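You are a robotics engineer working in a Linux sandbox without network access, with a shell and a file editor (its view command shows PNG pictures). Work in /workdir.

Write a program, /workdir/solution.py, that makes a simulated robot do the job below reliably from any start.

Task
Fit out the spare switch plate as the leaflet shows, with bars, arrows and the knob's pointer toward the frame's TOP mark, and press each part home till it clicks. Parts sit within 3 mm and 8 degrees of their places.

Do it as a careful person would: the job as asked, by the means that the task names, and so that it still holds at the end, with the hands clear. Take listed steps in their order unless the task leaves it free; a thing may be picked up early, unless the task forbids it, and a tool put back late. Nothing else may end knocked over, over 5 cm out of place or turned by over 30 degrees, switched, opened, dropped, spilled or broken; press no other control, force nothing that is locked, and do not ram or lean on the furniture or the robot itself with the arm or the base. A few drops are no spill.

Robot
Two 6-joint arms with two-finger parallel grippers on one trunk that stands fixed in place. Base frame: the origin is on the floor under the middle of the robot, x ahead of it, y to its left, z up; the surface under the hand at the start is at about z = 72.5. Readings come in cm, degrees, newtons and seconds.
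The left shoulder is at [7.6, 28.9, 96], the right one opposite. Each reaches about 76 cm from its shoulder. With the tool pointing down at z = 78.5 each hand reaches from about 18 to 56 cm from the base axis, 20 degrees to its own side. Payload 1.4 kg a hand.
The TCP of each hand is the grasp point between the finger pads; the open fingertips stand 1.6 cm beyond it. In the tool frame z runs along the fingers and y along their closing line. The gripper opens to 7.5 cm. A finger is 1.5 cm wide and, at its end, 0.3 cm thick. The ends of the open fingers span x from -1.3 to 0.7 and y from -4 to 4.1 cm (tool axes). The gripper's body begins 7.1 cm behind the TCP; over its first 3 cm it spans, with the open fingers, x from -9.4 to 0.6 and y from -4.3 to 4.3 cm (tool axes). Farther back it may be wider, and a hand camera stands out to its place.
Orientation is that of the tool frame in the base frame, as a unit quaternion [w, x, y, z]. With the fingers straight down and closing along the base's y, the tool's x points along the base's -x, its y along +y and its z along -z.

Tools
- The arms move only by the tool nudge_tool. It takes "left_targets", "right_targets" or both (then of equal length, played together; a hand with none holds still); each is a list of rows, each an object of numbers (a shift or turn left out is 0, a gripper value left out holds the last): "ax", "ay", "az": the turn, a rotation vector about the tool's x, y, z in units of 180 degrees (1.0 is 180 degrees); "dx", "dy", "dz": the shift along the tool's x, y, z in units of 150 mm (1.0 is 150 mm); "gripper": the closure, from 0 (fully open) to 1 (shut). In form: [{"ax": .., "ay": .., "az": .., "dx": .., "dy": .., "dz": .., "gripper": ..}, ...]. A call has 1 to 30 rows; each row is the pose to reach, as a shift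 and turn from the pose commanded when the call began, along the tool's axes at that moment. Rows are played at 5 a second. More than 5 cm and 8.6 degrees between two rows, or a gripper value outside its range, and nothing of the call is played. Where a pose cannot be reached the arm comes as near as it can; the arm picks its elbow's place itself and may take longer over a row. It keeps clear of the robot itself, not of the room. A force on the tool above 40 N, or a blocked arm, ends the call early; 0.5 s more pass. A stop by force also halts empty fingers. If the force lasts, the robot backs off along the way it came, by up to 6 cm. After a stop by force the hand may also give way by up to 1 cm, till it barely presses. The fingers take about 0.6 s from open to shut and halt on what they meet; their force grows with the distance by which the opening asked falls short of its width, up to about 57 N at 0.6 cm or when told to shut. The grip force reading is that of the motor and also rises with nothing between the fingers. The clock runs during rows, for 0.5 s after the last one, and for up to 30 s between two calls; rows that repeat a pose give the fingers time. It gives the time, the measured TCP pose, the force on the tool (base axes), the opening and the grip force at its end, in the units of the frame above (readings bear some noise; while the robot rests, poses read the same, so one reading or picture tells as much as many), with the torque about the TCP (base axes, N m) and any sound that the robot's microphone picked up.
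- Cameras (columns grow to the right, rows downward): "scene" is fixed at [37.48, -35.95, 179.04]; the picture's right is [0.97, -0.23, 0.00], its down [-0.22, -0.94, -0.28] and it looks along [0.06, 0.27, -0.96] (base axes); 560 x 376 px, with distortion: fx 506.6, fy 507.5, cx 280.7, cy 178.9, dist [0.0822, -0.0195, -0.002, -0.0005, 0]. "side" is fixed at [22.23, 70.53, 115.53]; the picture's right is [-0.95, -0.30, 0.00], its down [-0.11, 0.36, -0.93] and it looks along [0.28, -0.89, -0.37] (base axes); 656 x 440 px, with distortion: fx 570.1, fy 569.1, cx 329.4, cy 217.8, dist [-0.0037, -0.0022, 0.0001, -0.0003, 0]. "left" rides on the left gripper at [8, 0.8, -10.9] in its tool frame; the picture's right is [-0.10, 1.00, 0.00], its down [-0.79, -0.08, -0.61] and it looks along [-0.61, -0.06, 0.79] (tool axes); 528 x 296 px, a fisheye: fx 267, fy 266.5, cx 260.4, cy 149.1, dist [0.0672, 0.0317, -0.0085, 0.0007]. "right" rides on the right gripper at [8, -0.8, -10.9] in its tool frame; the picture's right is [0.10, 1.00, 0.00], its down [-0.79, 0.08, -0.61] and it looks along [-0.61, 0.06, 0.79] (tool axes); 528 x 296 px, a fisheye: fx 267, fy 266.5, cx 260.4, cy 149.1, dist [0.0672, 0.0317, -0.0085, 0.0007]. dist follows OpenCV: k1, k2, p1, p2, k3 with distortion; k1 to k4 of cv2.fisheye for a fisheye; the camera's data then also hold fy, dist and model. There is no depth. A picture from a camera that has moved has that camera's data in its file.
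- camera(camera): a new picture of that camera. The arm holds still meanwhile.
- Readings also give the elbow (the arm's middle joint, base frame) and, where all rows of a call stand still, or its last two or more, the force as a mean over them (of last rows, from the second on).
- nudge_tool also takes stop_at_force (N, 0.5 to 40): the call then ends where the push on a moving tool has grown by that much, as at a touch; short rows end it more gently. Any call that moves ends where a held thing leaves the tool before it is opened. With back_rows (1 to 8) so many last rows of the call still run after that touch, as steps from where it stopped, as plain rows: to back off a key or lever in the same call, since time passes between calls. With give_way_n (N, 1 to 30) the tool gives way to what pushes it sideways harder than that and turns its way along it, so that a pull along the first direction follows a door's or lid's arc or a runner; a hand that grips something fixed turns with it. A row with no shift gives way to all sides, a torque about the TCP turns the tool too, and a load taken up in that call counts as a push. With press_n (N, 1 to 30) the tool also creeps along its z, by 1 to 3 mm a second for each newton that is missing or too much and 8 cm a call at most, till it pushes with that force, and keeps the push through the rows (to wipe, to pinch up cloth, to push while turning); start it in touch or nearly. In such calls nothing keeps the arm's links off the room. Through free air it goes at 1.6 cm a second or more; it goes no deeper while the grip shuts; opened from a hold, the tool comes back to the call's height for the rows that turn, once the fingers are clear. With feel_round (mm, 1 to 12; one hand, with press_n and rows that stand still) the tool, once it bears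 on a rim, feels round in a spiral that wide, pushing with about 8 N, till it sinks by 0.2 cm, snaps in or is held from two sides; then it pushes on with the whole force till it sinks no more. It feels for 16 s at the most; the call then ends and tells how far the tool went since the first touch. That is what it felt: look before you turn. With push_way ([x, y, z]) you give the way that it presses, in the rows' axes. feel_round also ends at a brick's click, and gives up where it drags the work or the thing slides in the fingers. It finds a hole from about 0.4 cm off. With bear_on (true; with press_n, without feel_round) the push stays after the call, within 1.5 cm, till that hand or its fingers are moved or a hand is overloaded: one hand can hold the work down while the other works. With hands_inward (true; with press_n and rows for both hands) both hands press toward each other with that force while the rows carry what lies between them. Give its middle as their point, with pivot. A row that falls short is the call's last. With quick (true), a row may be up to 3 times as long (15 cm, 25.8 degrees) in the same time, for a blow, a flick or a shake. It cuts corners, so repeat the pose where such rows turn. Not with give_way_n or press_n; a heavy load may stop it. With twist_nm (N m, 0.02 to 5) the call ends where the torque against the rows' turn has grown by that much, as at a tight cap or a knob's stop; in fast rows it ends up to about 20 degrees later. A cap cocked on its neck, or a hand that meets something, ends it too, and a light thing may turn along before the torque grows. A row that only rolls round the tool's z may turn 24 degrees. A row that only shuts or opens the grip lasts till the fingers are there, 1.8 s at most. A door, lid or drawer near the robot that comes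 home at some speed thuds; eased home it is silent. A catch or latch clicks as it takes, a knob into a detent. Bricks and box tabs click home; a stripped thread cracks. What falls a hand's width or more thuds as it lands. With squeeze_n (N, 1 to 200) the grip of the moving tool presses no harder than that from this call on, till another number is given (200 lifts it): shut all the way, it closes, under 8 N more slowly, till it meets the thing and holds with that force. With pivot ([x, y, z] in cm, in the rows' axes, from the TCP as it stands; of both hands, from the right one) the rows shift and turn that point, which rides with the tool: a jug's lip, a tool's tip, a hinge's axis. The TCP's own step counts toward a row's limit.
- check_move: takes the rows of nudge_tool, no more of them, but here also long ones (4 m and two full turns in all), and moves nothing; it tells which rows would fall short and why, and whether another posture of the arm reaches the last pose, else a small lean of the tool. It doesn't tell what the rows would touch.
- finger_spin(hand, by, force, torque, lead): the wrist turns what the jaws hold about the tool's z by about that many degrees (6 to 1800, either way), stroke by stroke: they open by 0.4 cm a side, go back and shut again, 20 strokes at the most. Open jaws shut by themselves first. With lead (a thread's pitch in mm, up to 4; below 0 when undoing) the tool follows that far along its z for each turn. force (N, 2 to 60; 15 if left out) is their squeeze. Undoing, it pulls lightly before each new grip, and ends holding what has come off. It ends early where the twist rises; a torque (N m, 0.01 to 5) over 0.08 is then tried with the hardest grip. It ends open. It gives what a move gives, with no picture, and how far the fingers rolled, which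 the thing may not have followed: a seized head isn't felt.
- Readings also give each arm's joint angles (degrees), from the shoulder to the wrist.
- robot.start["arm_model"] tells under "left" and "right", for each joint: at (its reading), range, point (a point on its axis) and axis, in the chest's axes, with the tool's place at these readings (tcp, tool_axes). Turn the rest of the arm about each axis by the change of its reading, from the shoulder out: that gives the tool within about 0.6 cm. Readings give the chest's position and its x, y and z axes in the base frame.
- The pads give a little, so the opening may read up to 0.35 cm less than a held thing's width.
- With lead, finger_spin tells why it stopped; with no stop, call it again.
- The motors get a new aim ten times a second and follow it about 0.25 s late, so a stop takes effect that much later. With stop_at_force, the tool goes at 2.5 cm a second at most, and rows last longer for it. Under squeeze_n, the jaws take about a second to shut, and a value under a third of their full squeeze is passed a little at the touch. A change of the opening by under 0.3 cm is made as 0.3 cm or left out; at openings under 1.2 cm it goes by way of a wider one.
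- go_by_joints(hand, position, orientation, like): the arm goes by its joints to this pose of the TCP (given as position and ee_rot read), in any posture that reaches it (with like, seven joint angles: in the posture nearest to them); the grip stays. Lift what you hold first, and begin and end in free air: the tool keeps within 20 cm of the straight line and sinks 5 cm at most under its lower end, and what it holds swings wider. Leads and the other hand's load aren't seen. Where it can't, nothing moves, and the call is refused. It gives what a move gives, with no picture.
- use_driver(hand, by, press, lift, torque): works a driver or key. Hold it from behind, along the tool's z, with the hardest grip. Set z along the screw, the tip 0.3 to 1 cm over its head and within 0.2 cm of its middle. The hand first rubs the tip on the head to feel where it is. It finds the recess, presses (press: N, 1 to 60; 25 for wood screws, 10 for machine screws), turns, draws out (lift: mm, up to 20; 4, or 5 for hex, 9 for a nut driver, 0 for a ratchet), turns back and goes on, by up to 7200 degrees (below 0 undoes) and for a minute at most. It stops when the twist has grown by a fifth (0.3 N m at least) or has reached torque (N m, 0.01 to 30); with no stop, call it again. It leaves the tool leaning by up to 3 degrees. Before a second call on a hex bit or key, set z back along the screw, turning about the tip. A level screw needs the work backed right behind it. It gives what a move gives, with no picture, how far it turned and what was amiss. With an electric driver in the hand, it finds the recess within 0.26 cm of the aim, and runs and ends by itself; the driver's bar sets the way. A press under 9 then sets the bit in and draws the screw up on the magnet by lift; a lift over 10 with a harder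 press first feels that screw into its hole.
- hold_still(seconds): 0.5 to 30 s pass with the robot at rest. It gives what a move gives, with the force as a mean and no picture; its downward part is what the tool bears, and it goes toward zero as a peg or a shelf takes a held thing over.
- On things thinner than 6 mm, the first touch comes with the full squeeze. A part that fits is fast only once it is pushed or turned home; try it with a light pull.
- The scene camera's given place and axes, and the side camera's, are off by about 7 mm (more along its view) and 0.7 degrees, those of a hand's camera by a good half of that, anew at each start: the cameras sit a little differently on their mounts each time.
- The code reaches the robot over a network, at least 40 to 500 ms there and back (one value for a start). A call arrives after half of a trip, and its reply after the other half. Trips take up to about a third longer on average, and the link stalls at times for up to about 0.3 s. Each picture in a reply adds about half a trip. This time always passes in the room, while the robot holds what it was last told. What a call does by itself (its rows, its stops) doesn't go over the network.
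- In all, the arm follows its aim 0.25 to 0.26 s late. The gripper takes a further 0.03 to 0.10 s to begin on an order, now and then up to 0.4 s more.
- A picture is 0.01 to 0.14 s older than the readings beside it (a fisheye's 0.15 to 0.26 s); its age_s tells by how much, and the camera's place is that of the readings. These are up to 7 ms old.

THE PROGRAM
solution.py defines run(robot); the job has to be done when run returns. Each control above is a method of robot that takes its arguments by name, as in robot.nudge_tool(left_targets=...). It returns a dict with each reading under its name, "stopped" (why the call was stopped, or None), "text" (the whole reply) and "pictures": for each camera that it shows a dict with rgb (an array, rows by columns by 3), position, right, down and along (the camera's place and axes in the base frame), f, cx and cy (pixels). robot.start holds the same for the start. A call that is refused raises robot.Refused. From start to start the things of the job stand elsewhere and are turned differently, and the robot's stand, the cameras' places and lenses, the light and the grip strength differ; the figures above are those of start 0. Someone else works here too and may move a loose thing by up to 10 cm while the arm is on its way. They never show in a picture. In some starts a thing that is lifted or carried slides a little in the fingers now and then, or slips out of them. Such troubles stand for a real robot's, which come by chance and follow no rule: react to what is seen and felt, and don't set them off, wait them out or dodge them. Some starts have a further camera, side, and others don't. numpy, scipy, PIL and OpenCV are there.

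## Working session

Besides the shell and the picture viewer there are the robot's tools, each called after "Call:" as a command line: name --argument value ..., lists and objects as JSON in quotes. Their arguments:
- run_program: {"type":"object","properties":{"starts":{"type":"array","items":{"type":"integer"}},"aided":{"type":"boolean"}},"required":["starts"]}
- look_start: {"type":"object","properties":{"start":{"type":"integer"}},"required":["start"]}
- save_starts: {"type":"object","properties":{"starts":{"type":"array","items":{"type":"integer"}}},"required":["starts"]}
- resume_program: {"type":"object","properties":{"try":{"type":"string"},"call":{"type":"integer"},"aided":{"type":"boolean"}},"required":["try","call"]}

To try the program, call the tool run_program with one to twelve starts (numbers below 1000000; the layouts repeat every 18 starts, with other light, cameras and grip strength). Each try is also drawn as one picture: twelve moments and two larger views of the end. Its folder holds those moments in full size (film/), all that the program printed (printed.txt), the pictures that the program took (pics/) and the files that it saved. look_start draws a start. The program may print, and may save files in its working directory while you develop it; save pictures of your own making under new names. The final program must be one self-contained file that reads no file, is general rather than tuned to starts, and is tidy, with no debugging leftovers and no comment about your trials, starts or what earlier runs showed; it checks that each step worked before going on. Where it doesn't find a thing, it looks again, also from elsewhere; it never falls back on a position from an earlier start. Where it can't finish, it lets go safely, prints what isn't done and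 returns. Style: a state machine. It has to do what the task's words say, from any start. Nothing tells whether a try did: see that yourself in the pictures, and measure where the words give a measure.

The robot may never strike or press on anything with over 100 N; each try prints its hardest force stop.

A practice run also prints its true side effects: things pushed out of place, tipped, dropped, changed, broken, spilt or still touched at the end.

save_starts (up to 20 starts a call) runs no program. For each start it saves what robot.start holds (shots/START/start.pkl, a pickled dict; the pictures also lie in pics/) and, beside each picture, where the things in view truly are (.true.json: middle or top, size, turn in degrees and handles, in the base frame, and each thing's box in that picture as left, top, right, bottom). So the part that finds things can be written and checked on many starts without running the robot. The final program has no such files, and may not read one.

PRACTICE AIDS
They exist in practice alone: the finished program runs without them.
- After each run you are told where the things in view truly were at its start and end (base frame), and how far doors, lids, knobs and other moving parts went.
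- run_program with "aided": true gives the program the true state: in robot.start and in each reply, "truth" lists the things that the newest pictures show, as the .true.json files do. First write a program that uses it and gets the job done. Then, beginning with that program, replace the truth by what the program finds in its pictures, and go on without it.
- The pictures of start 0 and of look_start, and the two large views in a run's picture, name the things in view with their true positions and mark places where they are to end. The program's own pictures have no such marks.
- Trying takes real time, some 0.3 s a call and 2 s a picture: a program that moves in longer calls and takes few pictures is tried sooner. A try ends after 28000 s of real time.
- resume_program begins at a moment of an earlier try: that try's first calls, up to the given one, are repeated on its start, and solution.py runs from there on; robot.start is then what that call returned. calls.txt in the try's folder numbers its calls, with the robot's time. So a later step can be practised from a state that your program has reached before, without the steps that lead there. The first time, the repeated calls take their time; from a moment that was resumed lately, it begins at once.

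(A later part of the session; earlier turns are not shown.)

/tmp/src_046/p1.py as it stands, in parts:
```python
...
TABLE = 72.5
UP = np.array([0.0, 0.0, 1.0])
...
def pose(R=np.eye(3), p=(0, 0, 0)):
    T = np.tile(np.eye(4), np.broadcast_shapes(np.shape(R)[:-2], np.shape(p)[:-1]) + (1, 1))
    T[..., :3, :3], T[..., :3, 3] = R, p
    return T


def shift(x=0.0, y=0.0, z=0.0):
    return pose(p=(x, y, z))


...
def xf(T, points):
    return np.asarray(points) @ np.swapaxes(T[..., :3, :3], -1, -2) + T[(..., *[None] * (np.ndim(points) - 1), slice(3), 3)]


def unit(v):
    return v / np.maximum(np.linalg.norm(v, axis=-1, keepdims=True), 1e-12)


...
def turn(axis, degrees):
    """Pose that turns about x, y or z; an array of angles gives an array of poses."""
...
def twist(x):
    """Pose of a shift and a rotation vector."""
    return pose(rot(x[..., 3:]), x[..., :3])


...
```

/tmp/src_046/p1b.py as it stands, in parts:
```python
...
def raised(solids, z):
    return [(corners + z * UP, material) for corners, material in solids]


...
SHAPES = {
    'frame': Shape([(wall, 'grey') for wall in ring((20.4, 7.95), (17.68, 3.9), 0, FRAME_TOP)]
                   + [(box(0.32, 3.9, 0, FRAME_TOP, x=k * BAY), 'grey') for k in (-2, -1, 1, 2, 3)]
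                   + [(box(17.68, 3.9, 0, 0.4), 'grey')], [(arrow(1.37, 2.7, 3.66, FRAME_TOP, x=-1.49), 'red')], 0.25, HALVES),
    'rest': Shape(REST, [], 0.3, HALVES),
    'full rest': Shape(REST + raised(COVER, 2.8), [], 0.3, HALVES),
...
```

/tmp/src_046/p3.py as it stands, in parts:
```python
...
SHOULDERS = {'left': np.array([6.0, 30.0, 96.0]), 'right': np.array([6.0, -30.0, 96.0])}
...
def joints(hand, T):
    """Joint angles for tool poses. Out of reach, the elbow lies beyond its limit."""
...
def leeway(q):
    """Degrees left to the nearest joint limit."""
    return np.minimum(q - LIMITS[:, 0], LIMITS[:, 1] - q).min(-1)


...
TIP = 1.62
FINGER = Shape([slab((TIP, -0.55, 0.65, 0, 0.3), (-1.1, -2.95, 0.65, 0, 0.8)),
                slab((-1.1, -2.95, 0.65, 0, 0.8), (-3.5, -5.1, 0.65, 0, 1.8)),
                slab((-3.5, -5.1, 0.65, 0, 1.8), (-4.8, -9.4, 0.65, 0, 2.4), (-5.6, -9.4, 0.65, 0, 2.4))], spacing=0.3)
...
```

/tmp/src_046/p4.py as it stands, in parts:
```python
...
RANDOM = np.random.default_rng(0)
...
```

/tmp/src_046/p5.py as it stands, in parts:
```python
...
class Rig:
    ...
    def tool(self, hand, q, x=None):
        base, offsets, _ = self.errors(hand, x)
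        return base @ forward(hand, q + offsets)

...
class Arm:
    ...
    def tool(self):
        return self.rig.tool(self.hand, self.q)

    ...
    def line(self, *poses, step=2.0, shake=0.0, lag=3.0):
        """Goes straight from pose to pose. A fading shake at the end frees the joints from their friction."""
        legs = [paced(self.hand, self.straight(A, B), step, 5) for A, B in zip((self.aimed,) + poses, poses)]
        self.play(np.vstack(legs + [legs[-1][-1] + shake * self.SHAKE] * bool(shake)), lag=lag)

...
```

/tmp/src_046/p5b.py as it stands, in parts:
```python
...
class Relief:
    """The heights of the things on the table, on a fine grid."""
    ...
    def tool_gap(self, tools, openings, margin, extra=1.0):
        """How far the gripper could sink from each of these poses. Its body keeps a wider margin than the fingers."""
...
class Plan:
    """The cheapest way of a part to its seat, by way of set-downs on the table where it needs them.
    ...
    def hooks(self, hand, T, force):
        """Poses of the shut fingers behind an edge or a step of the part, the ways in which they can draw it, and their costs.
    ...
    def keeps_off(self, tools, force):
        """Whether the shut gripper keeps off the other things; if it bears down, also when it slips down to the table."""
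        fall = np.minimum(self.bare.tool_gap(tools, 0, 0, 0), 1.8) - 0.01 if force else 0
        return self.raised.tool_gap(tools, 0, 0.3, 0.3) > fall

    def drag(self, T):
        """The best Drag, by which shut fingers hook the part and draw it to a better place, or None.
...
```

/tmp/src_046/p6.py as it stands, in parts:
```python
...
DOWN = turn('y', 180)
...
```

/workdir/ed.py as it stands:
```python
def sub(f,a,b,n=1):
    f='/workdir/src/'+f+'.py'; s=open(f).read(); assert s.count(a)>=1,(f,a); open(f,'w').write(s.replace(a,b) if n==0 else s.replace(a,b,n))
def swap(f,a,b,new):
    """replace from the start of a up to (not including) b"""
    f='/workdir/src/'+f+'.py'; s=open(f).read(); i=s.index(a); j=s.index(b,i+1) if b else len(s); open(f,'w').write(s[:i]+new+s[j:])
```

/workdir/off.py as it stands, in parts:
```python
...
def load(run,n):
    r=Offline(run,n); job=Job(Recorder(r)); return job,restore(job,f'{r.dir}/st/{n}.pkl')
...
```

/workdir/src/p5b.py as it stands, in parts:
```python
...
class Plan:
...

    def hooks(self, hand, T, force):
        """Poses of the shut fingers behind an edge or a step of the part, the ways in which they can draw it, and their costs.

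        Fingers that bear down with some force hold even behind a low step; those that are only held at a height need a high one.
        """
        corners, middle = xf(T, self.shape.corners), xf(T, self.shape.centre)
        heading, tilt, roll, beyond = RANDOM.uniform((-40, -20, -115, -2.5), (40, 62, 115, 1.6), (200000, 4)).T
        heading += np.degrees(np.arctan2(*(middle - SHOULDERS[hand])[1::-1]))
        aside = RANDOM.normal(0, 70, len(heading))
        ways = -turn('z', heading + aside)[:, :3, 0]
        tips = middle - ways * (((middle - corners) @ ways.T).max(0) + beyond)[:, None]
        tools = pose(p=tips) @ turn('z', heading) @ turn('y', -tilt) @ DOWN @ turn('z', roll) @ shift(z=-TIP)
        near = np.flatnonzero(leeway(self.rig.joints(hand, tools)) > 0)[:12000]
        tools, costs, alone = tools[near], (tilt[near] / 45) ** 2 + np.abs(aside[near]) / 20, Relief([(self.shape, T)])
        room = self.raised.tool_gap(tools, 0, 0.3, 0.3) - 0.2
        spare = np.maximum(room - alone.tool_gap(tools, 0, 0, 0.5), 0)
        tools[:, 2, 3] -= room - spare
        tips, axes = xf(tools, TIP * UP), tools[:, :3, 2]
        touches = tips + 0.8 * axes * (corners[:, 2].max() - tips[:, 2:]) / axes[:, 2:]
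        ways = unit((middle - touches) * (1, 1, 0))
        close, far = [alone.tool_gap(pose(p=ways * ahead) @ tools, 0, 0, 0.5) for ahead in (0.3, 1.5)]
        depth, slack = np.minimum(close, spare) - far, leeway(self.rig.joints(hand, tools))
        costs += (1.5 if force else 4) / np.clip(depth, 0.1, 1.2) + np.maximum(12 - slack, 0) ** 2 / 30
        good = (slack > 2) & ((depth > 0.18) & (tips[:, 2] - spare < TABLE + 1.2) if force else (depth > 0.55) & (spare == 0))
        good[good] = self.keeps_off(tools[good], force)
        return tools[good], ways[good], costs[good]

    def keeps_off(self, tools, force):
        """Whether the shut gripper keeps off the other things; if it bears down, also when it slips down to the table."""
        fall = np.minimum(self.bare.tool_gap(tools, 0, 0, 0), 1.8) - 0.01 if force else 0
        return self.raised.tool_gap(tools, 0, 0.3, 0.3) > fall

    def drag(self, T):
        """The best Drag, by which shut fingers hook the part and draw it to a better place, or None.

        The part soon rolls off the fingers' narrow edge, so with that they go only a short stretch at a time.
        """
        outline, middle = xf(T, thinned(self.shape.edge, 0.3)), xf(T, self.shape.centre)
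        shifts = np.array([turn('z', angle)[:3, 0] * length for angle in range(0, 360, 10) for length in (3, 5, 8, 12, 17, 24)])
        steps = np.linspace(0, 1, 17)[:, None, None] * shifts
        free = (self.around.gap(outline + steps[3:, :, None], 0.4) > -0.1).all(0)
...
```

View /workdir/v/k.jpg

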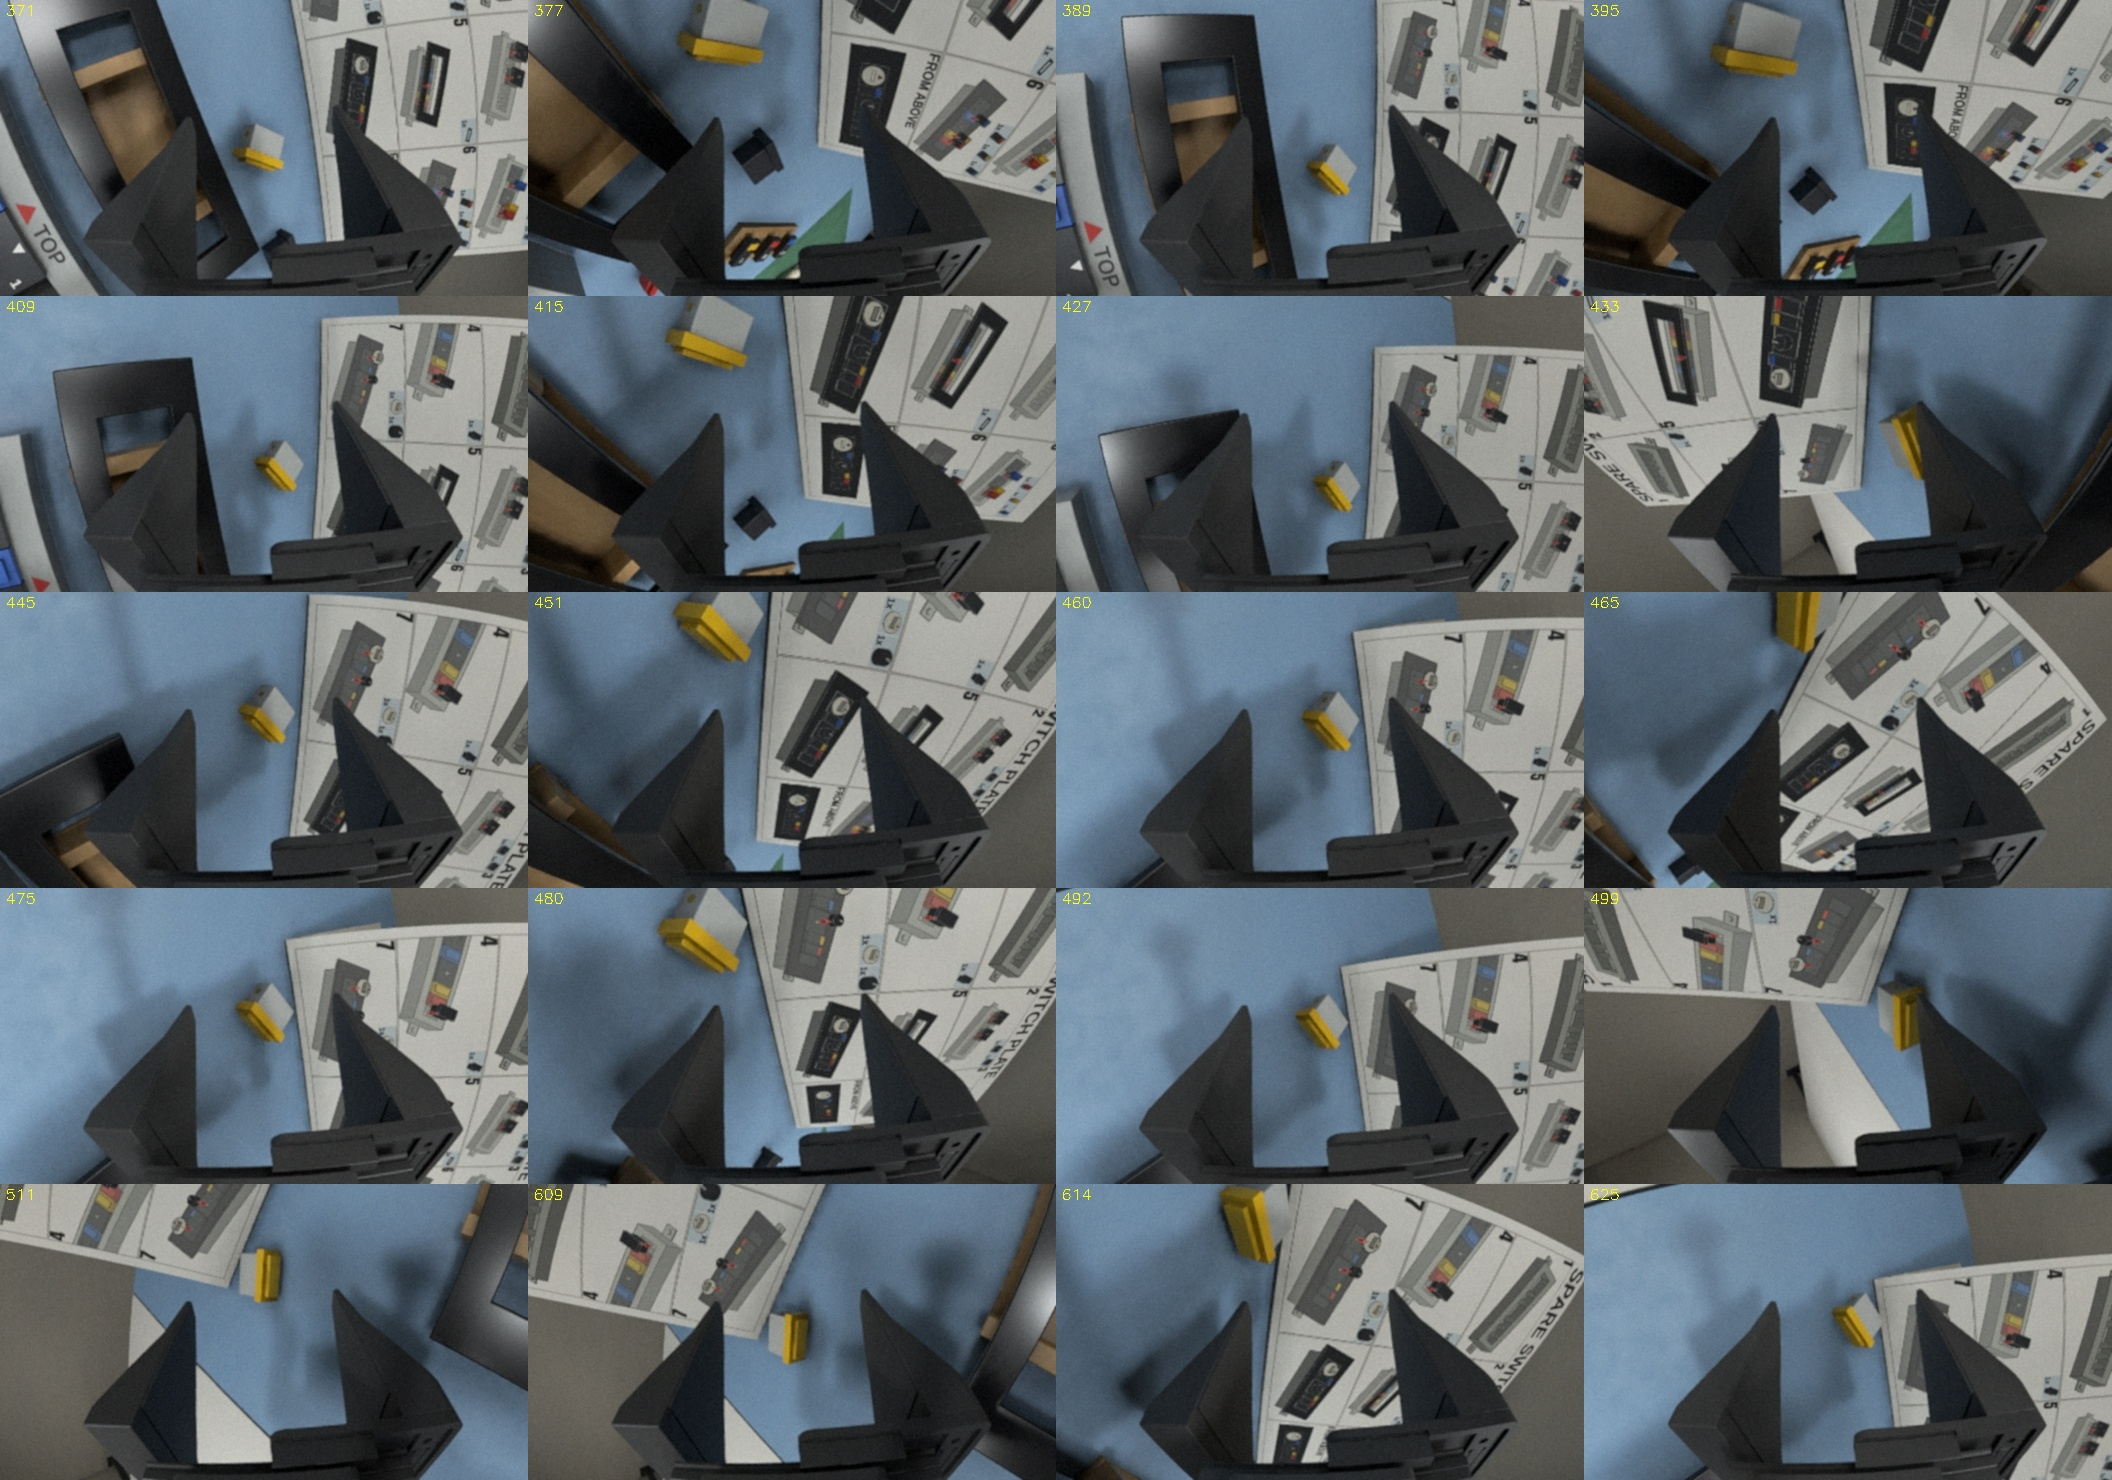

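```bash
cd /workdir && for r in 042_start128 042_start146; do echo == $r; cat runs/$r/printed.txt | cut -c1-400; awk '/yellow switch survey/{p=1} /cover survey/{p=0} p' runs/$r/log.txt | grep -E "drag|pick|fetch|reach" | cut -c1-170; done; grep -n "LIMITS\|def leeway" -A6 src/p3.py | head -60; grep -n "^HAND\|^FINGER\|^TIP" -A4 src/p3.py
```

```text
== 042_start128
yellow switch @237: sv lk gr FETCH(242) lk gr ca sd lk(292) gr(295) ca in pr * ck
blank @413: sv lk gr ca sd lk gr ca sd(459) lk(464) gr(467) ca(479) in pr * ck
None @1016: FIN(1016) <The switch plate is fitted out.>
[242 t=408 cpu=37] yellow switch fetch
    drag left [ -8.52  86.02  27.48  19.41   4.44 -66.53] [-4.17 23.64  0.  ] 0
    dragged [-4.06 23.45  0.49] [-5.0, -1.2, 1.0]
    pick left 4.47 [  8.9   80.43  31.51  30.84   7.91 -12.04] [-0.03  0.    2.4 ] [ 0.71  0.   -0.71]
    pick left 4.47 [-39.48  43.25  96.99  38.88  -1.32 -95.86] [-0.05 -0.    1.89] [ 0.  0. -1.]
    pick left 4.47 [-24.07  74.68  38.17  44.82 -14.69  32.31] [0.06 0.   2.49] [ 0.87  0.   -0.5 ]
    pick left 4.47 [-30.15  30.51 120.91  28.1   -1.05 -58.25] [-0.05 -0.    1.89] [ 0.  0. -1.]
    pick left 3.76 [-22.39  85.62  28.07  17.    19.28 -15.96] [-0.26  0.    0.67] [0.61 0.   0.79]
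    pick right 4.47 [ 43.6   31.6  133.73 -27.21  12.05 -10.87] [-0.03  0.    2.4 ] [ 0.71  0.   -0.71]
    pick left 4.47 [-47.22  55.1   74.41  49.92  -0.75  13.76] [-0.05 -0.    1.89] [ 0.  0. -1.]
== 042_start146
yellow switch @226: sv lk gr FETCH(231) lk gr FETCH(246) lk(263) gr(266) FETCH(266) lk(284) gr(287) FETCH(287) lk(299) gr(302) FETCH(302) lk(318) gr(321) FETCH(321) lk(333) gr(336) ca sd lk(361) gr(364) ca sd(381) lk(386) gr(389) ca(401) in pr * ck
red switch @438: sv lk gr ca sd lk gr ca in pr {512 {'stopped in row 2 (left hand)': 'the arm was blocked (hand on} ck pr(517) * ck(529)
blank @533: sv lk gr ca ca sd lk gr ca(580) sd(585) lk(590) gr(593) ca(605) in pr * ck
guard @1003: sv lk gr ca ga in ca ga(1054) in(1070) pr * ck
knob @1098: sv lk gr ca ga in ca ga(1149) in(1159) pr * ck
None @1190: FIN(1190) <The switch plate is fitted out.>
[231 t=380 cpu=37] yellow switch fetch
    drag left [-11.13  84.88  29.25  21.46 -14.9   78.69] [-1.04  5.91  0.  ] 0
    dragged [-1.3   5.85 -0.33] [6.9, -0.3, -2.2]
[246 t=416 cpu=44] yellow switch fetch
    drag left [ -8.7   84.54  29.93  19.58 -11.81  74.32] [-1.04  5.91  0.  ] 0
    dragged [-1.15  5.99 -0.28] [1.5, -0.9, -0.3]
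[266 t=463 cpu=49] yellow switch fetch
    drag left [-8.27 83.66 34.27 17.75 -0.46 92.01] [0. 6. 0.] 0
    dragged [-0.21  5.9  -0.81] [2.2, -0.8, 0.3]
[287 t=510 cpu=55] yellow switch fetch
    drag left [  0.28  84.01  39.06   3.11 -19.16  81.36] [-1.04  5.91  0.  ] 0
    dragged [-1.15  5.67 -0.46] [-7.9, -1.2, 2.6]
[302 t=543 cpu=60] yellow switch fetch
    drag left [  6.3   85.28  36.54   0.71 -25.31  65.41] [-3.   5.2  0. ] 0
    dragged [-3.08  4.95 -0.46] [6.9, 1.1, -2.5]
[321 t=585 cpu=65] yellow switch fetch
    drag left [ 13.1   81.3   47.78  -3.72  -5.82 -95.73] [-6.  0.  0.] 3
    dragged [-6.08 -0.18 -0.34] [1.5, -1.8, 1.9]
    pick left 3.57 [ 14.56  77.74  43.31  15.66 -28.62  28.55] [0.08 0.51 1.78] [0.61 0.79 0.  ]
    pick right 2.16 [ 37.91  43.12 100.58  28.33  37.19 -77.96] [-0.    0.53  2.18] [-0.    0.71 -0.71]
    pick left 4.47 [-39.24  47.85  88.08  43.04  -0.89 -64.23] [0.05 0.   1.89] [-0.  0. -1.]
    pick left 4.47 [-24.22  75.3   38.04  44.1  -14.37  31.99] [0.41 0.   2.49] [ 0.87  0.   -0.5 ]
    pick left 4.47 [-28.3   31.6  119.33  28.64  -1.2  -56.93] [-0.05 -0.    1.89] [ 0.  0. -1.]
    pick left 3.76 [-21.45  85.02  30.09  14.56  13.76 -11.01] [-0.22  0.    0.65] [0.71 0.   0.71]
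    pick right 4.47 [ 44.45  31.2  134.63 -27.67  10.44  -8.48] [-0.03  0.    2.4 ] [ 0.71  0.   -0.71]
    pick left 4.47 [-46.69  53.59  77.28  48.37  -0.77  15.07] [-0.05 -0.    1.89] [ 0.  0. -1.]
6:LIMITS = np.array([[-120, 120], [-88, 118], [24, 175], [-88, 88], [-88, 88], [-118, 118]])
7-STIFFNESS = np.array([8000, 8000, 8000, 1000, 1000, 1000])  # N cm per radian
8-WRIST = np.array([4.4, 0.0, 16.63])
9-UPPER_ARM, FOREARM = 26.4, np.hypot(24.5, 6.0)
10-
11-
12-def links(hand, q):
--
45:    q = q + np.maximum(LIMITS[2, 0] + 1 - q[..., 2:3], 0) * [0, -0.49, 1, -0.51, 0, 0]
46:    return np.clip(q, LIMITS[:, 0] + 1, LIMITS[:, 1] - 1)
47-
48-
49-def pushing(hand, q, point, force):
50-    """The posture to aim at, for an arm that stays in the posture q to press at a point of its tool with a force."""
51-    levers = (xf(forward(hand, q + 0.01 * np.eye(6)), point) - xf(forward(hand, q), point)) / np.radians(0.01)
52-    return q + np.degrees(levers @ force / STIFFNESS)
--
55:def leeway(q):
56-    """Degrees left to the nearest joint limit."""
57:    return np.minimum(q - LIMITS[:, 0], LIMITS[:, 1] - q).min(-1)
58-
59-
60-def slab(*levels):
61-    """Convex solid through rectangles (z, x from, x to, y from, y to)."""
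62-    return np.array([[x, y, z] for z, x0, x1, y0, y1 in levels for x in (x0, x1) for y in (y0, y1)]), 'black'
63-
65:TIP = 1.62
66:FINGER = Shape([slab((TIP, -0.55, 0.65, 0, 0.3), (-1.1, -2.95, 0.65, 0, 0.8)),
67-                slab((-1.1, -2.95, 0.65, 0, 0.8), (-3.5, -5.1, 0.65, 0, 1.8)),
68-                slab((-3.5, -5.1, 0.65, 0, 1.8), (-4.8, -9.4, 0.65, 0, 2.4), (-5.6, -9.4, 0.65, 0, 2.4))], spacing=0.3)
69:HAND = Shape([slab((-5.6, -9.4, 0.6, -4.3, 4.3), (-10.1, -9.4, 0.6, -4.3, 4.3)),
70-              slab((-10.1, -7.6, -1.2, -3.2, 3.2), (-21, -7.6, -1.2, -3.2, 3.2)),
71-              slab((-11.4, -1.2, 8, -1.5, 1.5), (-12.8, -1.2, 8, -1.5, 1.5)),
72-              slab((-10.3, 7.2, 10.8, -2.6, 2.6), (-14.0, 7.2, 10.8, -2.6, 2.6))], spacing=1.0)
73-LINKS = [Shape([slab((-5, -5, 5, -5, 5), (31, -5, 5, -5, 5))], spacing=5),
```

```bash
cd /workdir && cat > t60.py <<'E'
exec(open('/workdir/off.py').read())
import time
def normals(plan,T,tools,ways):
    alone=Relief([(plan.shape,T)]); ring=turn('z',np.arange(0,360,30))[:,:3,0]
    base=alone.tool_gap(tools,0,0,0.5)
    gaps=np.array([alone.tool_gap(pose(p=0.9*ways+d)@tools,0,0,0.5) for d in ring])
    return unit((gaps<np.minimum(base,0.3)-0.15).T@ring)
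tiles=[]
for run,n in [('042_start128',242)]+[('042_start146',k) for k in (231,246,266,287,302)]:
    job,_=load(run,n); T=job.things['yellow switch']; plan=Plan(job.rig,'yellow switch',job.things,[])
    mid=xf(T,plan.shape.centre); print(run,n,mid.round(1),'face dir',T[:3,2].round(2))
    im=np.full((400,400,3),255,np.uint8); px=lambda p:tuple(np.round([200-(p[1]-mid[1])*35,200-(p[0]-mid[0])*35]).astype(int))
    for nm,TT in job.things.items():
        for c,_ in SHAPES[nm].solids: cv2.polylines(im,[cv2.convexHull(np.array([px(p) for p in xf(TT,c)]))],True,(0,0,0))
    for force in (3,0):
        tools,ways,costs=plan.hooks('left',T,force)
        if not len(tools): print(' none',force); continue
        N=normals(plan,T,tools,ways); a=np.degrees(np.arctan2(N[:,1],N[:,0]))%360; w=np.degrees(np.arctan2(ways[:,1],ways[:,0]))%360
        print(' force',force,len(tools),'normal hist',np.histogram(a,np.arange(0,361,20))[0]); print('           way hist',np.histogram(w,np.arange(0,361,20))[0])
        for t,nn in list(zip(xf(tools,TIP*UP),N))[:150]: cv2.line(im,px(t),px(t+.5*nn),(0,0,255) if force else (255,0,0)); cv2.circle(im,px(t),2,(0,0,255) if force else (255,0,0))
    d=plan.drag(T)
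    if d: 
        w=unit(d.way)[None]; print(' chosen',d.way.round(1),d.force,normals(plan,T,d.tool[None],w).round(2),job.rig.joints('left',d.tool).round())
    tiles.append(im)
cv2.imwrite('/workdir/v/k.png',np.vstack([np.hstack(tiles[:3]),np.hstack(tiles[3:])]))
E
time python3 t60.py
```

```text
042_start128 242 [74.6 20.  73.5] face dir [-0.64 -0.76  0.08]
 none 3
 force 0 68 normal hist [ 0  0 31  0  2  0  0  0  0  2  0  2  4  2  4 20  1  0]
           way hist [ 0  6  5 16  4  2  0  0  0  2  0  0  2  6 21  4  0  0]
 chosen [-1.   5.9  0. ] 0 [[-0.87  0.5   0.  ]] [-10.  85.  30.  19.  11. -76.]
042_start146 231 [74.7 19.6 73.5] face dir [-0.64 -0.76  0.08]
 none 3
 force 0 94 normal hist [ 0  0 46  4  1  0  2  0  0  1  1  1  4  2  1 29  2  0]
           way hist [ 0  7 16 16 11  3  0  0  0  1  3  0  0  6 13 12  6  0]
 chosen [-1.   5.9  0. ] 0 [[0.5  0.87 0.  ]] [-10.  80.  41.  15. -17.  87.]
042_start146 246 [75.2 23.5 73.5] face dir [-0.61 -0.79  0.08]
 force 3 2 normal hist [0 0 0 0 0 0 0 0 0 0 0 0 0 0 0 2 0 0]
           way hist [0 0 0 0 0 0 0 0 0 0 0 0 0 0 0 2 0 0]
 force 0 113 normal hist [ 1  0 51  3  0  1  1  0  2  3  1  1  2  2  4 34  5  2]
           way hist [ 3 10 15 16 11  1  0  1  1  4  1  0  0  7 14 19  8  2]
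 chosen [-1.   5.9  0. ] 0 [[0.5  0.87 0.  ]] [ -8.  83.  33.  23. -13.  88.]
042_start146 266 [76.  27.4 73.5] face dir [-0.51 -0.85  0.08]
 force 3 1 normal hist [0 0 0 0 0 0 0 0 0 0 0 0 1 0 0 0 0 0]
           way hist [0 0 0 0 0 0 0 0 0 0 0 1 0 0 0 0 0 0]
 force 0 168 normal hist [ 8 10 53  7  1  0  1  3  2  1  2  1  5  1  2 32 26 13]
           way hist [21 18 16 16  7  4  6  1  0  1  1  2  0  5  8 26 19 17]
 chosen [-2.1  5.6  0. ] 0 [[0.26 0.97 0.  ]] [ -3.  83.  33.  18. -20.  74.]
042_start146 287 [77.2 31.9 73.5] face dir [-0.24 -0.97  0.08]
 force 3 9 normal hist [1 3 1 0 0 0 0 0 0 0 0 0 3 0 0 0 0 1]
           way hist [6 0 0 0 0 0 0 0 0 1 0 0 1 1 0 0 0 0]
 force 0 194 normal hist [17  8 24 45 10  0  0  0  0  2  0  0 14  6  1  8 24 35]
           way hist [27 29 19  4 28 11  2  0  0  0  2  1  7  2 10 16 18 18]
 chosen [-2.1  5.6  0. ] 0 [[0.26 0.97 0.  ]] [ -1.  84.  33.  13. -11.  56.]
042_start146 302 [77.2 36.8 73.5] face dir [-0.21 -0.98  0.08]
 force 3 220 normal hist [  0   1   3   3   2   1   0   0   0   0   0   3 102  30  12  21  17  25]
           way hist [ 5  3  0  1  0  2  3  0  0  9 13 29 15 34 33 38 22 13]
 force 0 295 normal hist [ 8 14 36 48 23  0  0  0  1  3  1  0  9 16 11 16 38 71]
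           way hist [34 39 18 19 31 13  0  2  0  0  3  1  0  7 16 29 49 34]
 chosen [-3.9  4.6  0. ] 0 [[0.26 0.97 0.  ]] [  4.  88.  27.  10. -13.  43.]
real	0m25.819s
user	0m27.749s
sys	0m2.192s
```

View /workdir/v/k.png

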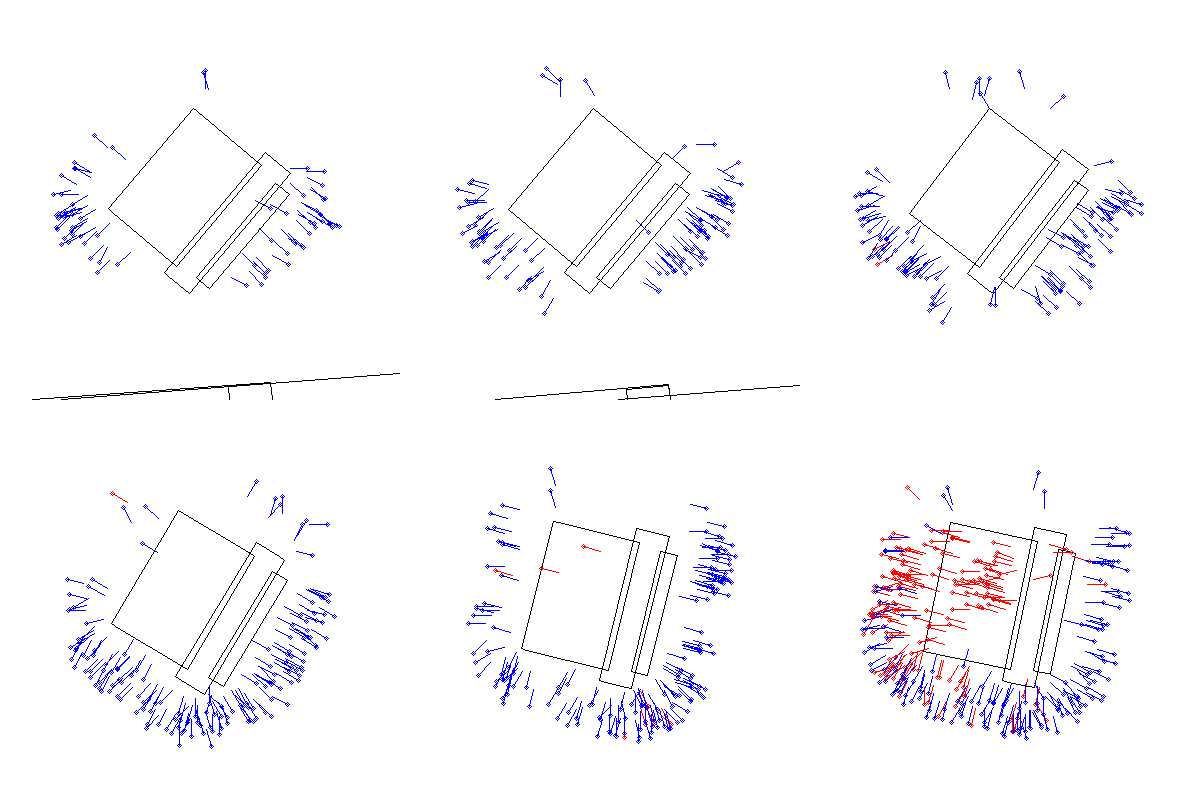

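```bash
cd /workdir && python3 - <<'E'
from ed import *
swap('p5b','    def hooks(self, hand, T, force):','    def keeps_off(','''    def hooks(self, hand, T, force):
        """Poses of the shut fingers behind an edge or a step of the part, the ways in which they draw it, and their costs.

        Poses that do not drive a far part still farther off are rare, so more are sought near those.
        """
        corners, middle = xf(T, self.shape.corners), xf(T, self.shape.centre)
        outward = unit((middle - SHOULDERS[hand]) * (1, 1, 0))
        heading, tilt, roll, beyond = RANDOM.uniform((-40, -20, -115, -2.5), (40, 62, 115, 1.6), (200000, 4)).T
        heading += np.degrees(np.arctan2(outward[1], outward[0]))
        ways = -turn('z', heading + RANDOM.normal(0, 70, len(heading)))[:, :3, 0]
        tips = middle - ways * (((middle - corners) @ ways.T).max(0) + beyond)[:, None]
        tools = pose(p=tips) @ turn('z', heading) @ turn('y', -tilt) @ DOWN @ turn('z', roll) @ shift(z=-TIP)
        tools, ways, costs = self.catching(hand, T, force, tools)
        for _ in range(3 * bool(len(tools))):
            parents = tools[ways @ outward <= max((ways @ outward).min(), 0.1)]
            twists = RANDOM.normal(size=(6000, 6)) * [0.35, 0.35, 0.35, 0.06, 0.06, 0.2]
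            tools = np.concatenate([parents, RANDOM.choice(parents, 6000) @ shift(z=TIP) @ twist(twists) @ shift(z=-TIP)])
            tools, ways, costs = self.catching(hand, T, force, tools)
        return tools, ways, costs

    def catching(self, hand, T, force, tools):
        """Those of the tool's poses that catch the part when lowered, with the ways in which it then slides, and their costs.

        Fingers that bear down with some force hold even behind a low step; those that are only held at a height need a high one.
        """
        top, middle, alone = xf(T, self.shape.corners)[:, 2].max(), xf(T, self.shape.centre), Relief([(self.shape, T)])
        tools = tools[leeway(self.rig.joints(hand, tools)) > 0][:12000]
        room = self.raised.tool_gap(tools, 0, 0.3, 0.3) - 0.2
        spare = np.maximum(room - alone.tool_gap(tools, 0, 0, 0.5), 0)
        tools[:, 2, 3] -= room - spare
        tips, axes = xf(tools, TIP * UP), tools[:, :3, 2]
        ways = unit((middle - tips - 0.8 * axes * (top - tips[:, 2:]) / axes[:, 2:]) * (1, 1, 0))
        close, far = [alone.tool_gap(pose(p=ways * ahead) @ tools, 0, 0, 0.5) for ahead in (0.3, 1.5)]
        depth, slack = np.minimum(close, spare) - far, leeway(self.rig.joints(hand, tools))
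        costs = 3 * (1 + axes[:, 2]) + (1.5 if force else 4) / np.clip(depth, 0.1, 1.2) + np.maximum(12 - slack, 0) ** 2 / 30
        good = (slack > 2) & ((depth > 0.18) & (tips[:, 2] - spare < TABLE + 1.2) if force else (depth > 0.55) & (spare == 0))
        good[good] = self.keeps_off(tools[good], force)
        tools, ways, costs, level = tools[good], ways[good], costs[good], (far + depth / 2)[good]
        ring = turn('z', np.arange(0, 360, 20))[:, :3, 0]
        normals = unit(np.transpose([alone.tool_gap(pose(p=0.9 * ways + d) @ tools, 0, 0, 0.5) < level for d in ring]) @ ring)
        return tools, unit(normals + 0.5 * ways), costs + 8 * (1 - (normals * ways).sum(1))

''')
E
cat > t61.py <<'E'
exec(open('/workdir/off.py').read())
import time
tiles=[]
for run,n in [('042_start128',242)]+[('042_start146',k) for k in (231,246,266,287,302)]:
    job,_=load(run,n); T=job.things['yellow switch']; plan=Plan(job.rig,'yellow switch',job.things,[])
    mid=xf(T,plan.shape.centre); print(run,n,mid.round(1),'face dir',T[:3,2].round(2))
    im=np.full((400,400,3),255,np.uint8); px=lambda p:tuple(np.round([200-(p[1]-mid[1])*35,200-(p[0]-mid[0])*35]).astype(int))
    for nm,TT in job.things.items():
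        for c,_ in SHAPES[nm].solids: cv2.polylines(im,[cv2.convexHull(np.array([px(p) for p in xf(TT,c)]))],True,(0,0,0))
    for force in (3,0):
        tools,N,costs=plan.hooks('left',T,force)
        if not len(tools): print(' none',force); continue
        a=np.degrees(np.arctan2(N[:,1],N[:,0]))%360
        print(' force',force,len(tools),'hist',np.histogram(a,np.arange(0,361,20))[0])
        for t,nn in list(zip(xf(tools,TIP*UP),N))[-150:]: cv2.line(im,px(t),px(t+.5*nn),(0,0,255) if force else (255,0,0)); cv2.circle(im,px(t),2,(0,0,255) if force else (255,0,0))
    for k in range(2):
        t0=time.time(); d=plan.drag(T)
        if d: 
            print(' chosen',d.way.round(1),d.force,plan.catching('left',T,d.force,d.tool[None].copy())[1:],job.rig.joints('left',d.tool).round(),round(time.time()-t0,1))
            P=xf(d.tool,FINGER.edge); P=P[P[:,2]<xf(T,plan.shape.corners)[:,2].max()]
            if len(P): cv2.polylines(im,[cv2.convexHull(np.array([px(p) for p in P]))],True,(0,160,0),2)
            t=xf(d.tool,TIP*UP); cv2.line(im,px(t),px(t+d.way),(0,160,0))
        else: print(' no drag')
    tiles.append(im)
cv2.imwrite('/workdir/v/k.png',np.vstack([np.hstack(tiles[:3]),np.hstack(tiles[3:])]))
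E
time python3 t61.py
```

```text
042_start128 242 [74.6 20.  73.5] face dir [-0.64 -0.76  0.08]
 none 3
 force 0 3058 hist [   0    0    0   65   64   13    0    0    7   19   18  257 1614  917   84    0    0    0]
 chosen [-1.   5.9  0. ] 0 (array([[-0.15,  0.99,  0.  ]]), array([6.22])) [-12.  84.  32.  20. -11.  86.] 3.4
 chosen [-1.   5.9  0. ] 0 (array([[-0.15,  0.99,  0.  ]]), array([6.26])) [-13.  83.  34.  19.  -6.  87.] 3.1
042_start146 231 [74.7 19.6 73.5] face dir [-0.64 -0.76  0.08]
 none 3
 force 0 2035 hist [   0    0    2    7   23    0    0   13   27   59   53  130 1034  619   68    0    0    0]
 chosen [-1.   5.9  0. ] 0 (array([[-0.28,  0.96,  0.  ]]), array([6.02])) [-12.  84.  32.  21.  -9.  92.] 3.2
 chosen [-1.   5.9  0. ] 0 (array([[-0.16,  0.99,  0.  ]]), array([6.28])) [-12.  83.  33.  19.  -9.  89.] 4.1
042_start146 246 [75.2 23.5 73.5] face dir [-0.61 -0.79  0.08]
 none 3
 force 0 2017 hist [  0   0   0  19  82  34   6  31  75 243 181 100 629 539  78   0   0   0]
 chosen [-1.   5.9  0. ] 0 (array([[-0.26,  0.97,  0.  ]]), array([5.52])) [-10.  83.  35.  19.  -8.  97.] 3.1
 chosen [-1.   5.9  0. ] 0 (array([[-0.17,  0.99,  0.  ]]), array([5.7])) [-10.  84.  32.  21. -10. 100.] 3.2
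042_start146 266 [76.  27.4 73.5] face dir [-0.51 -0.85  0.08]
 force 3 117 hist [ 0  0  0  0  0  0  0  0  0  0  0  0  0  2  0 82 33  0]
 force 0 1545 hist [  0   0   0   3  42  42  42  47  43  57  70 292 686 195  26   0   0   0]
 chosen [0. 6. 0.] 0 (array([[-0.24,  0.97,  0.  ]]), array([5.41])) [ -4.  84.  37.   6. -17.  79.] 4.1
 chosen [-2.1  5.6  0. ] 0 (array([[-0.23,  0.97,  0.  ]]), array([10.09])) [-7. 87. 27. 19. -6. 91.] 3.7
042_start146 287 [77.2 31.9 73.5] face dir [-0.24 -0.97  0.08]
 force 3 1284 hist [  0   0   0   0   3   0   0   0   0   1   0 115 691 474   0   0   0   0]
 force 0 2479 hist [   0    0    0   34 1361  308   78   21    4    4    2   10  212  443    2    0    0    0]
 chosen [-1.   5.9  0. ] 0 (array([[-0.16,  0.99,  0.  ]]), array([4.58])) [-2. 85. 35.  6. -9. 69.] 5.2
 chosen [0. 6. 0.] 0 (array([[-0.,  1.,  0.]]), array([4.46])) [ -2.  83.  40.   6. -11.  86.] 4.9
042_start146 302 [77.2 36.8 73.5] face dir [-0.21 -0.98  0.08]
 force 3 3739 hist [   0    0    0    0    7    0    0    0    0    0    8  170 1195 2230  127    2    0    0]
 force 0 4501 hist [   0    0    0    6  414  107   26    7    7    1    3   11  127 3253  539    0    0    0]
 chosen [-3.9  4.6  0. ] 0 (array([[-0.34,  0.94,  0.  ]]), array([11.12])) [  5.  90.  26.   5. -19.  63.] 6.5
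 chosen [-3.9  4.6  0. ] 0 (array([[-0.75,  0.66,  0.  ]]), array([10.61])) [  4.  90.  28.   1. -13.  59.] 7.1
real	1m15.303s
user	1m19.182s
sys	0m3.212s
```

View /workdir/v/k.png

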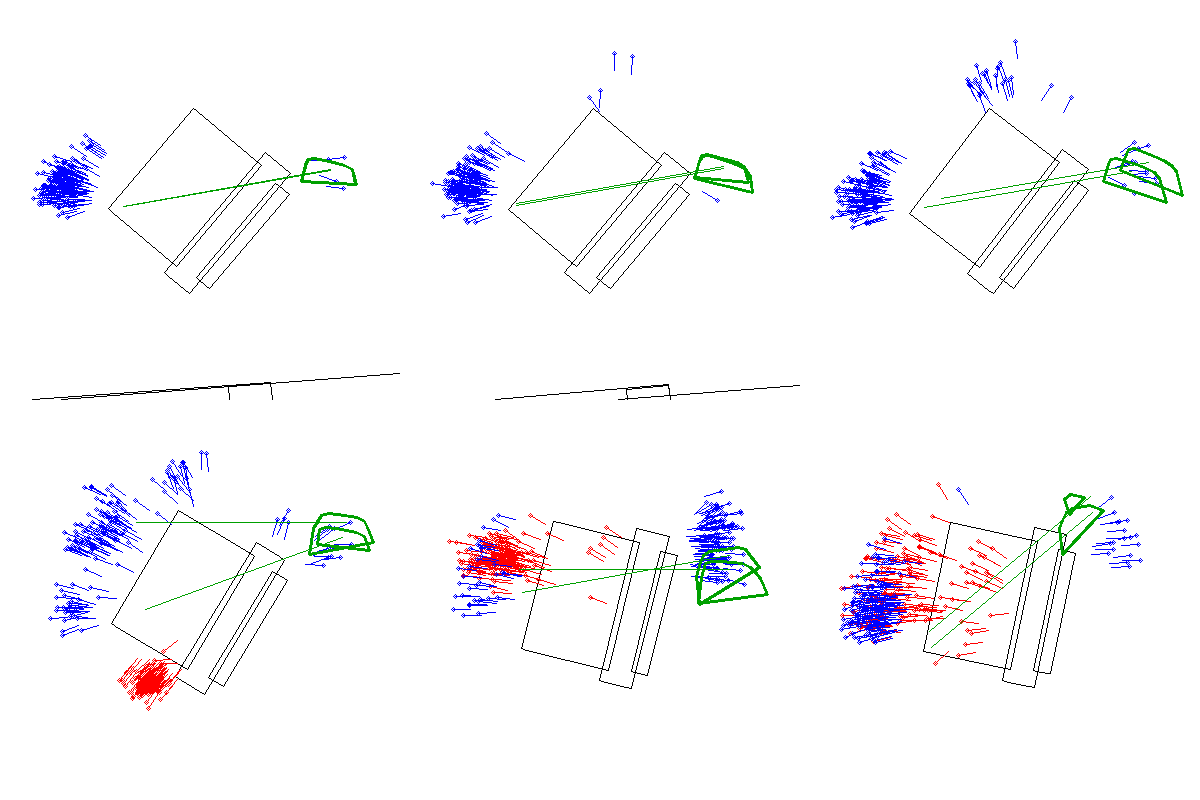

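```bash
cd /workdir && cmp solution.py /tmp/solution_046.py && echo same && diff -rq src /tmp/src_046; ls; ls runs | tail -15; cat final.sh build.sh; ls x; cat x/e20.py
```

```text
same
Files src/p5b.py and /tmp/src_046/p5b.py differ
__pycache__
base0.py
build.sh
cam8.pkl
camposes.pkl
colstat.py
dev.py
devfit.py
e1.py
e2.py
ed.py
f1.py
f2.py
f3.py
final.sh
finger.npy
fit_fingers.py
gb.pkl
gb.py
geo.py
go.sh
kin_test.py
knobs.pkl
ks.py
lag.py
lag2.py
layouts.pkl
leaf.py
mkframes.py
mo.py
mont.py
mont2.py
mounts.pkl
o1.txt
o2.txt
off.py
pics
pm.py
pr.py
runs
scenecam.pkl
sh.py
shots
show.py
sm.py
solution.py
src
start0
t1.py
t10.py
t11.py
t12.py
t13.py
t14.py
t15.py
t16.py
t17.py
t18.py
t19.py
t2.py
t20.py
t21.py
t22.py
t23.py
t24.py
t25.py
t26.py
t27.py
t28.py
t29.py
t3.py
t30.py
t31.py
t32.py
t33.py
t34.py
t35.py
t36.py
t37.py
t38.py
t39.py
t4.py
t40.py
t41.py
t42.py
t43.py
t44.py
t45.py
t46.py
t47.py
t48.py
t49.py
t5.py
t50.py
t51.py
t52.py
t53.py
t54.py
t55.py
t56.py
t57.py
t58.py
t59.py
t6.py
t60.py
t61.py
t7.py
t8.py
t9.py
tp.py
tq.py
v
x
045_start164
045_start72
045_start77
046_start198
046_start199
046_start200
046_start201
046_start202
046_start203
046_start205
046_start206
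046_start207
046_start210
046_start213
046_start214
#!/bin/bash
# final.sh: the clean solution.py (sources without their LOG lines)
cd /workdir; cat $(ls src/p*.py | LC_ALL=C sort) | grep -v '^ *LOG\.append(' | grep -v '^LOG = \[\]' > solution.py; python3 -m py_compile solution.py && wc -l solution.py; grep -n "LOG\|werr" solution.py
#!/bin/bash
# build.sh [extra files]: solution.py = src/p*.py + extras
cd /workdir; cat $(ls src/p*.py | LC_ALL=C sort) "$@" > solution.py; python3 -m py_compile solution.py && wc -l solution.py
cfg.py
e1.py
e10.py
e11.py
e12.py
e2.py
e20.py
e3.py
e4.py
e5.py
e6.py
e7.py
e8.py
e9.py
e_nudge.py
rec.py
for _n in list(LEAFLET):
    if _n not in ('regulator','knob'): del LEAFLET[_n]
_mis=Job.misplaced
def misplaced(s):
    if s.name=='knob' and (s.counts['insert']==1 or s.counts['insert']==2 and s.clicked()): return True
    return _mis(s)
Job.misplaced=misplaced
```

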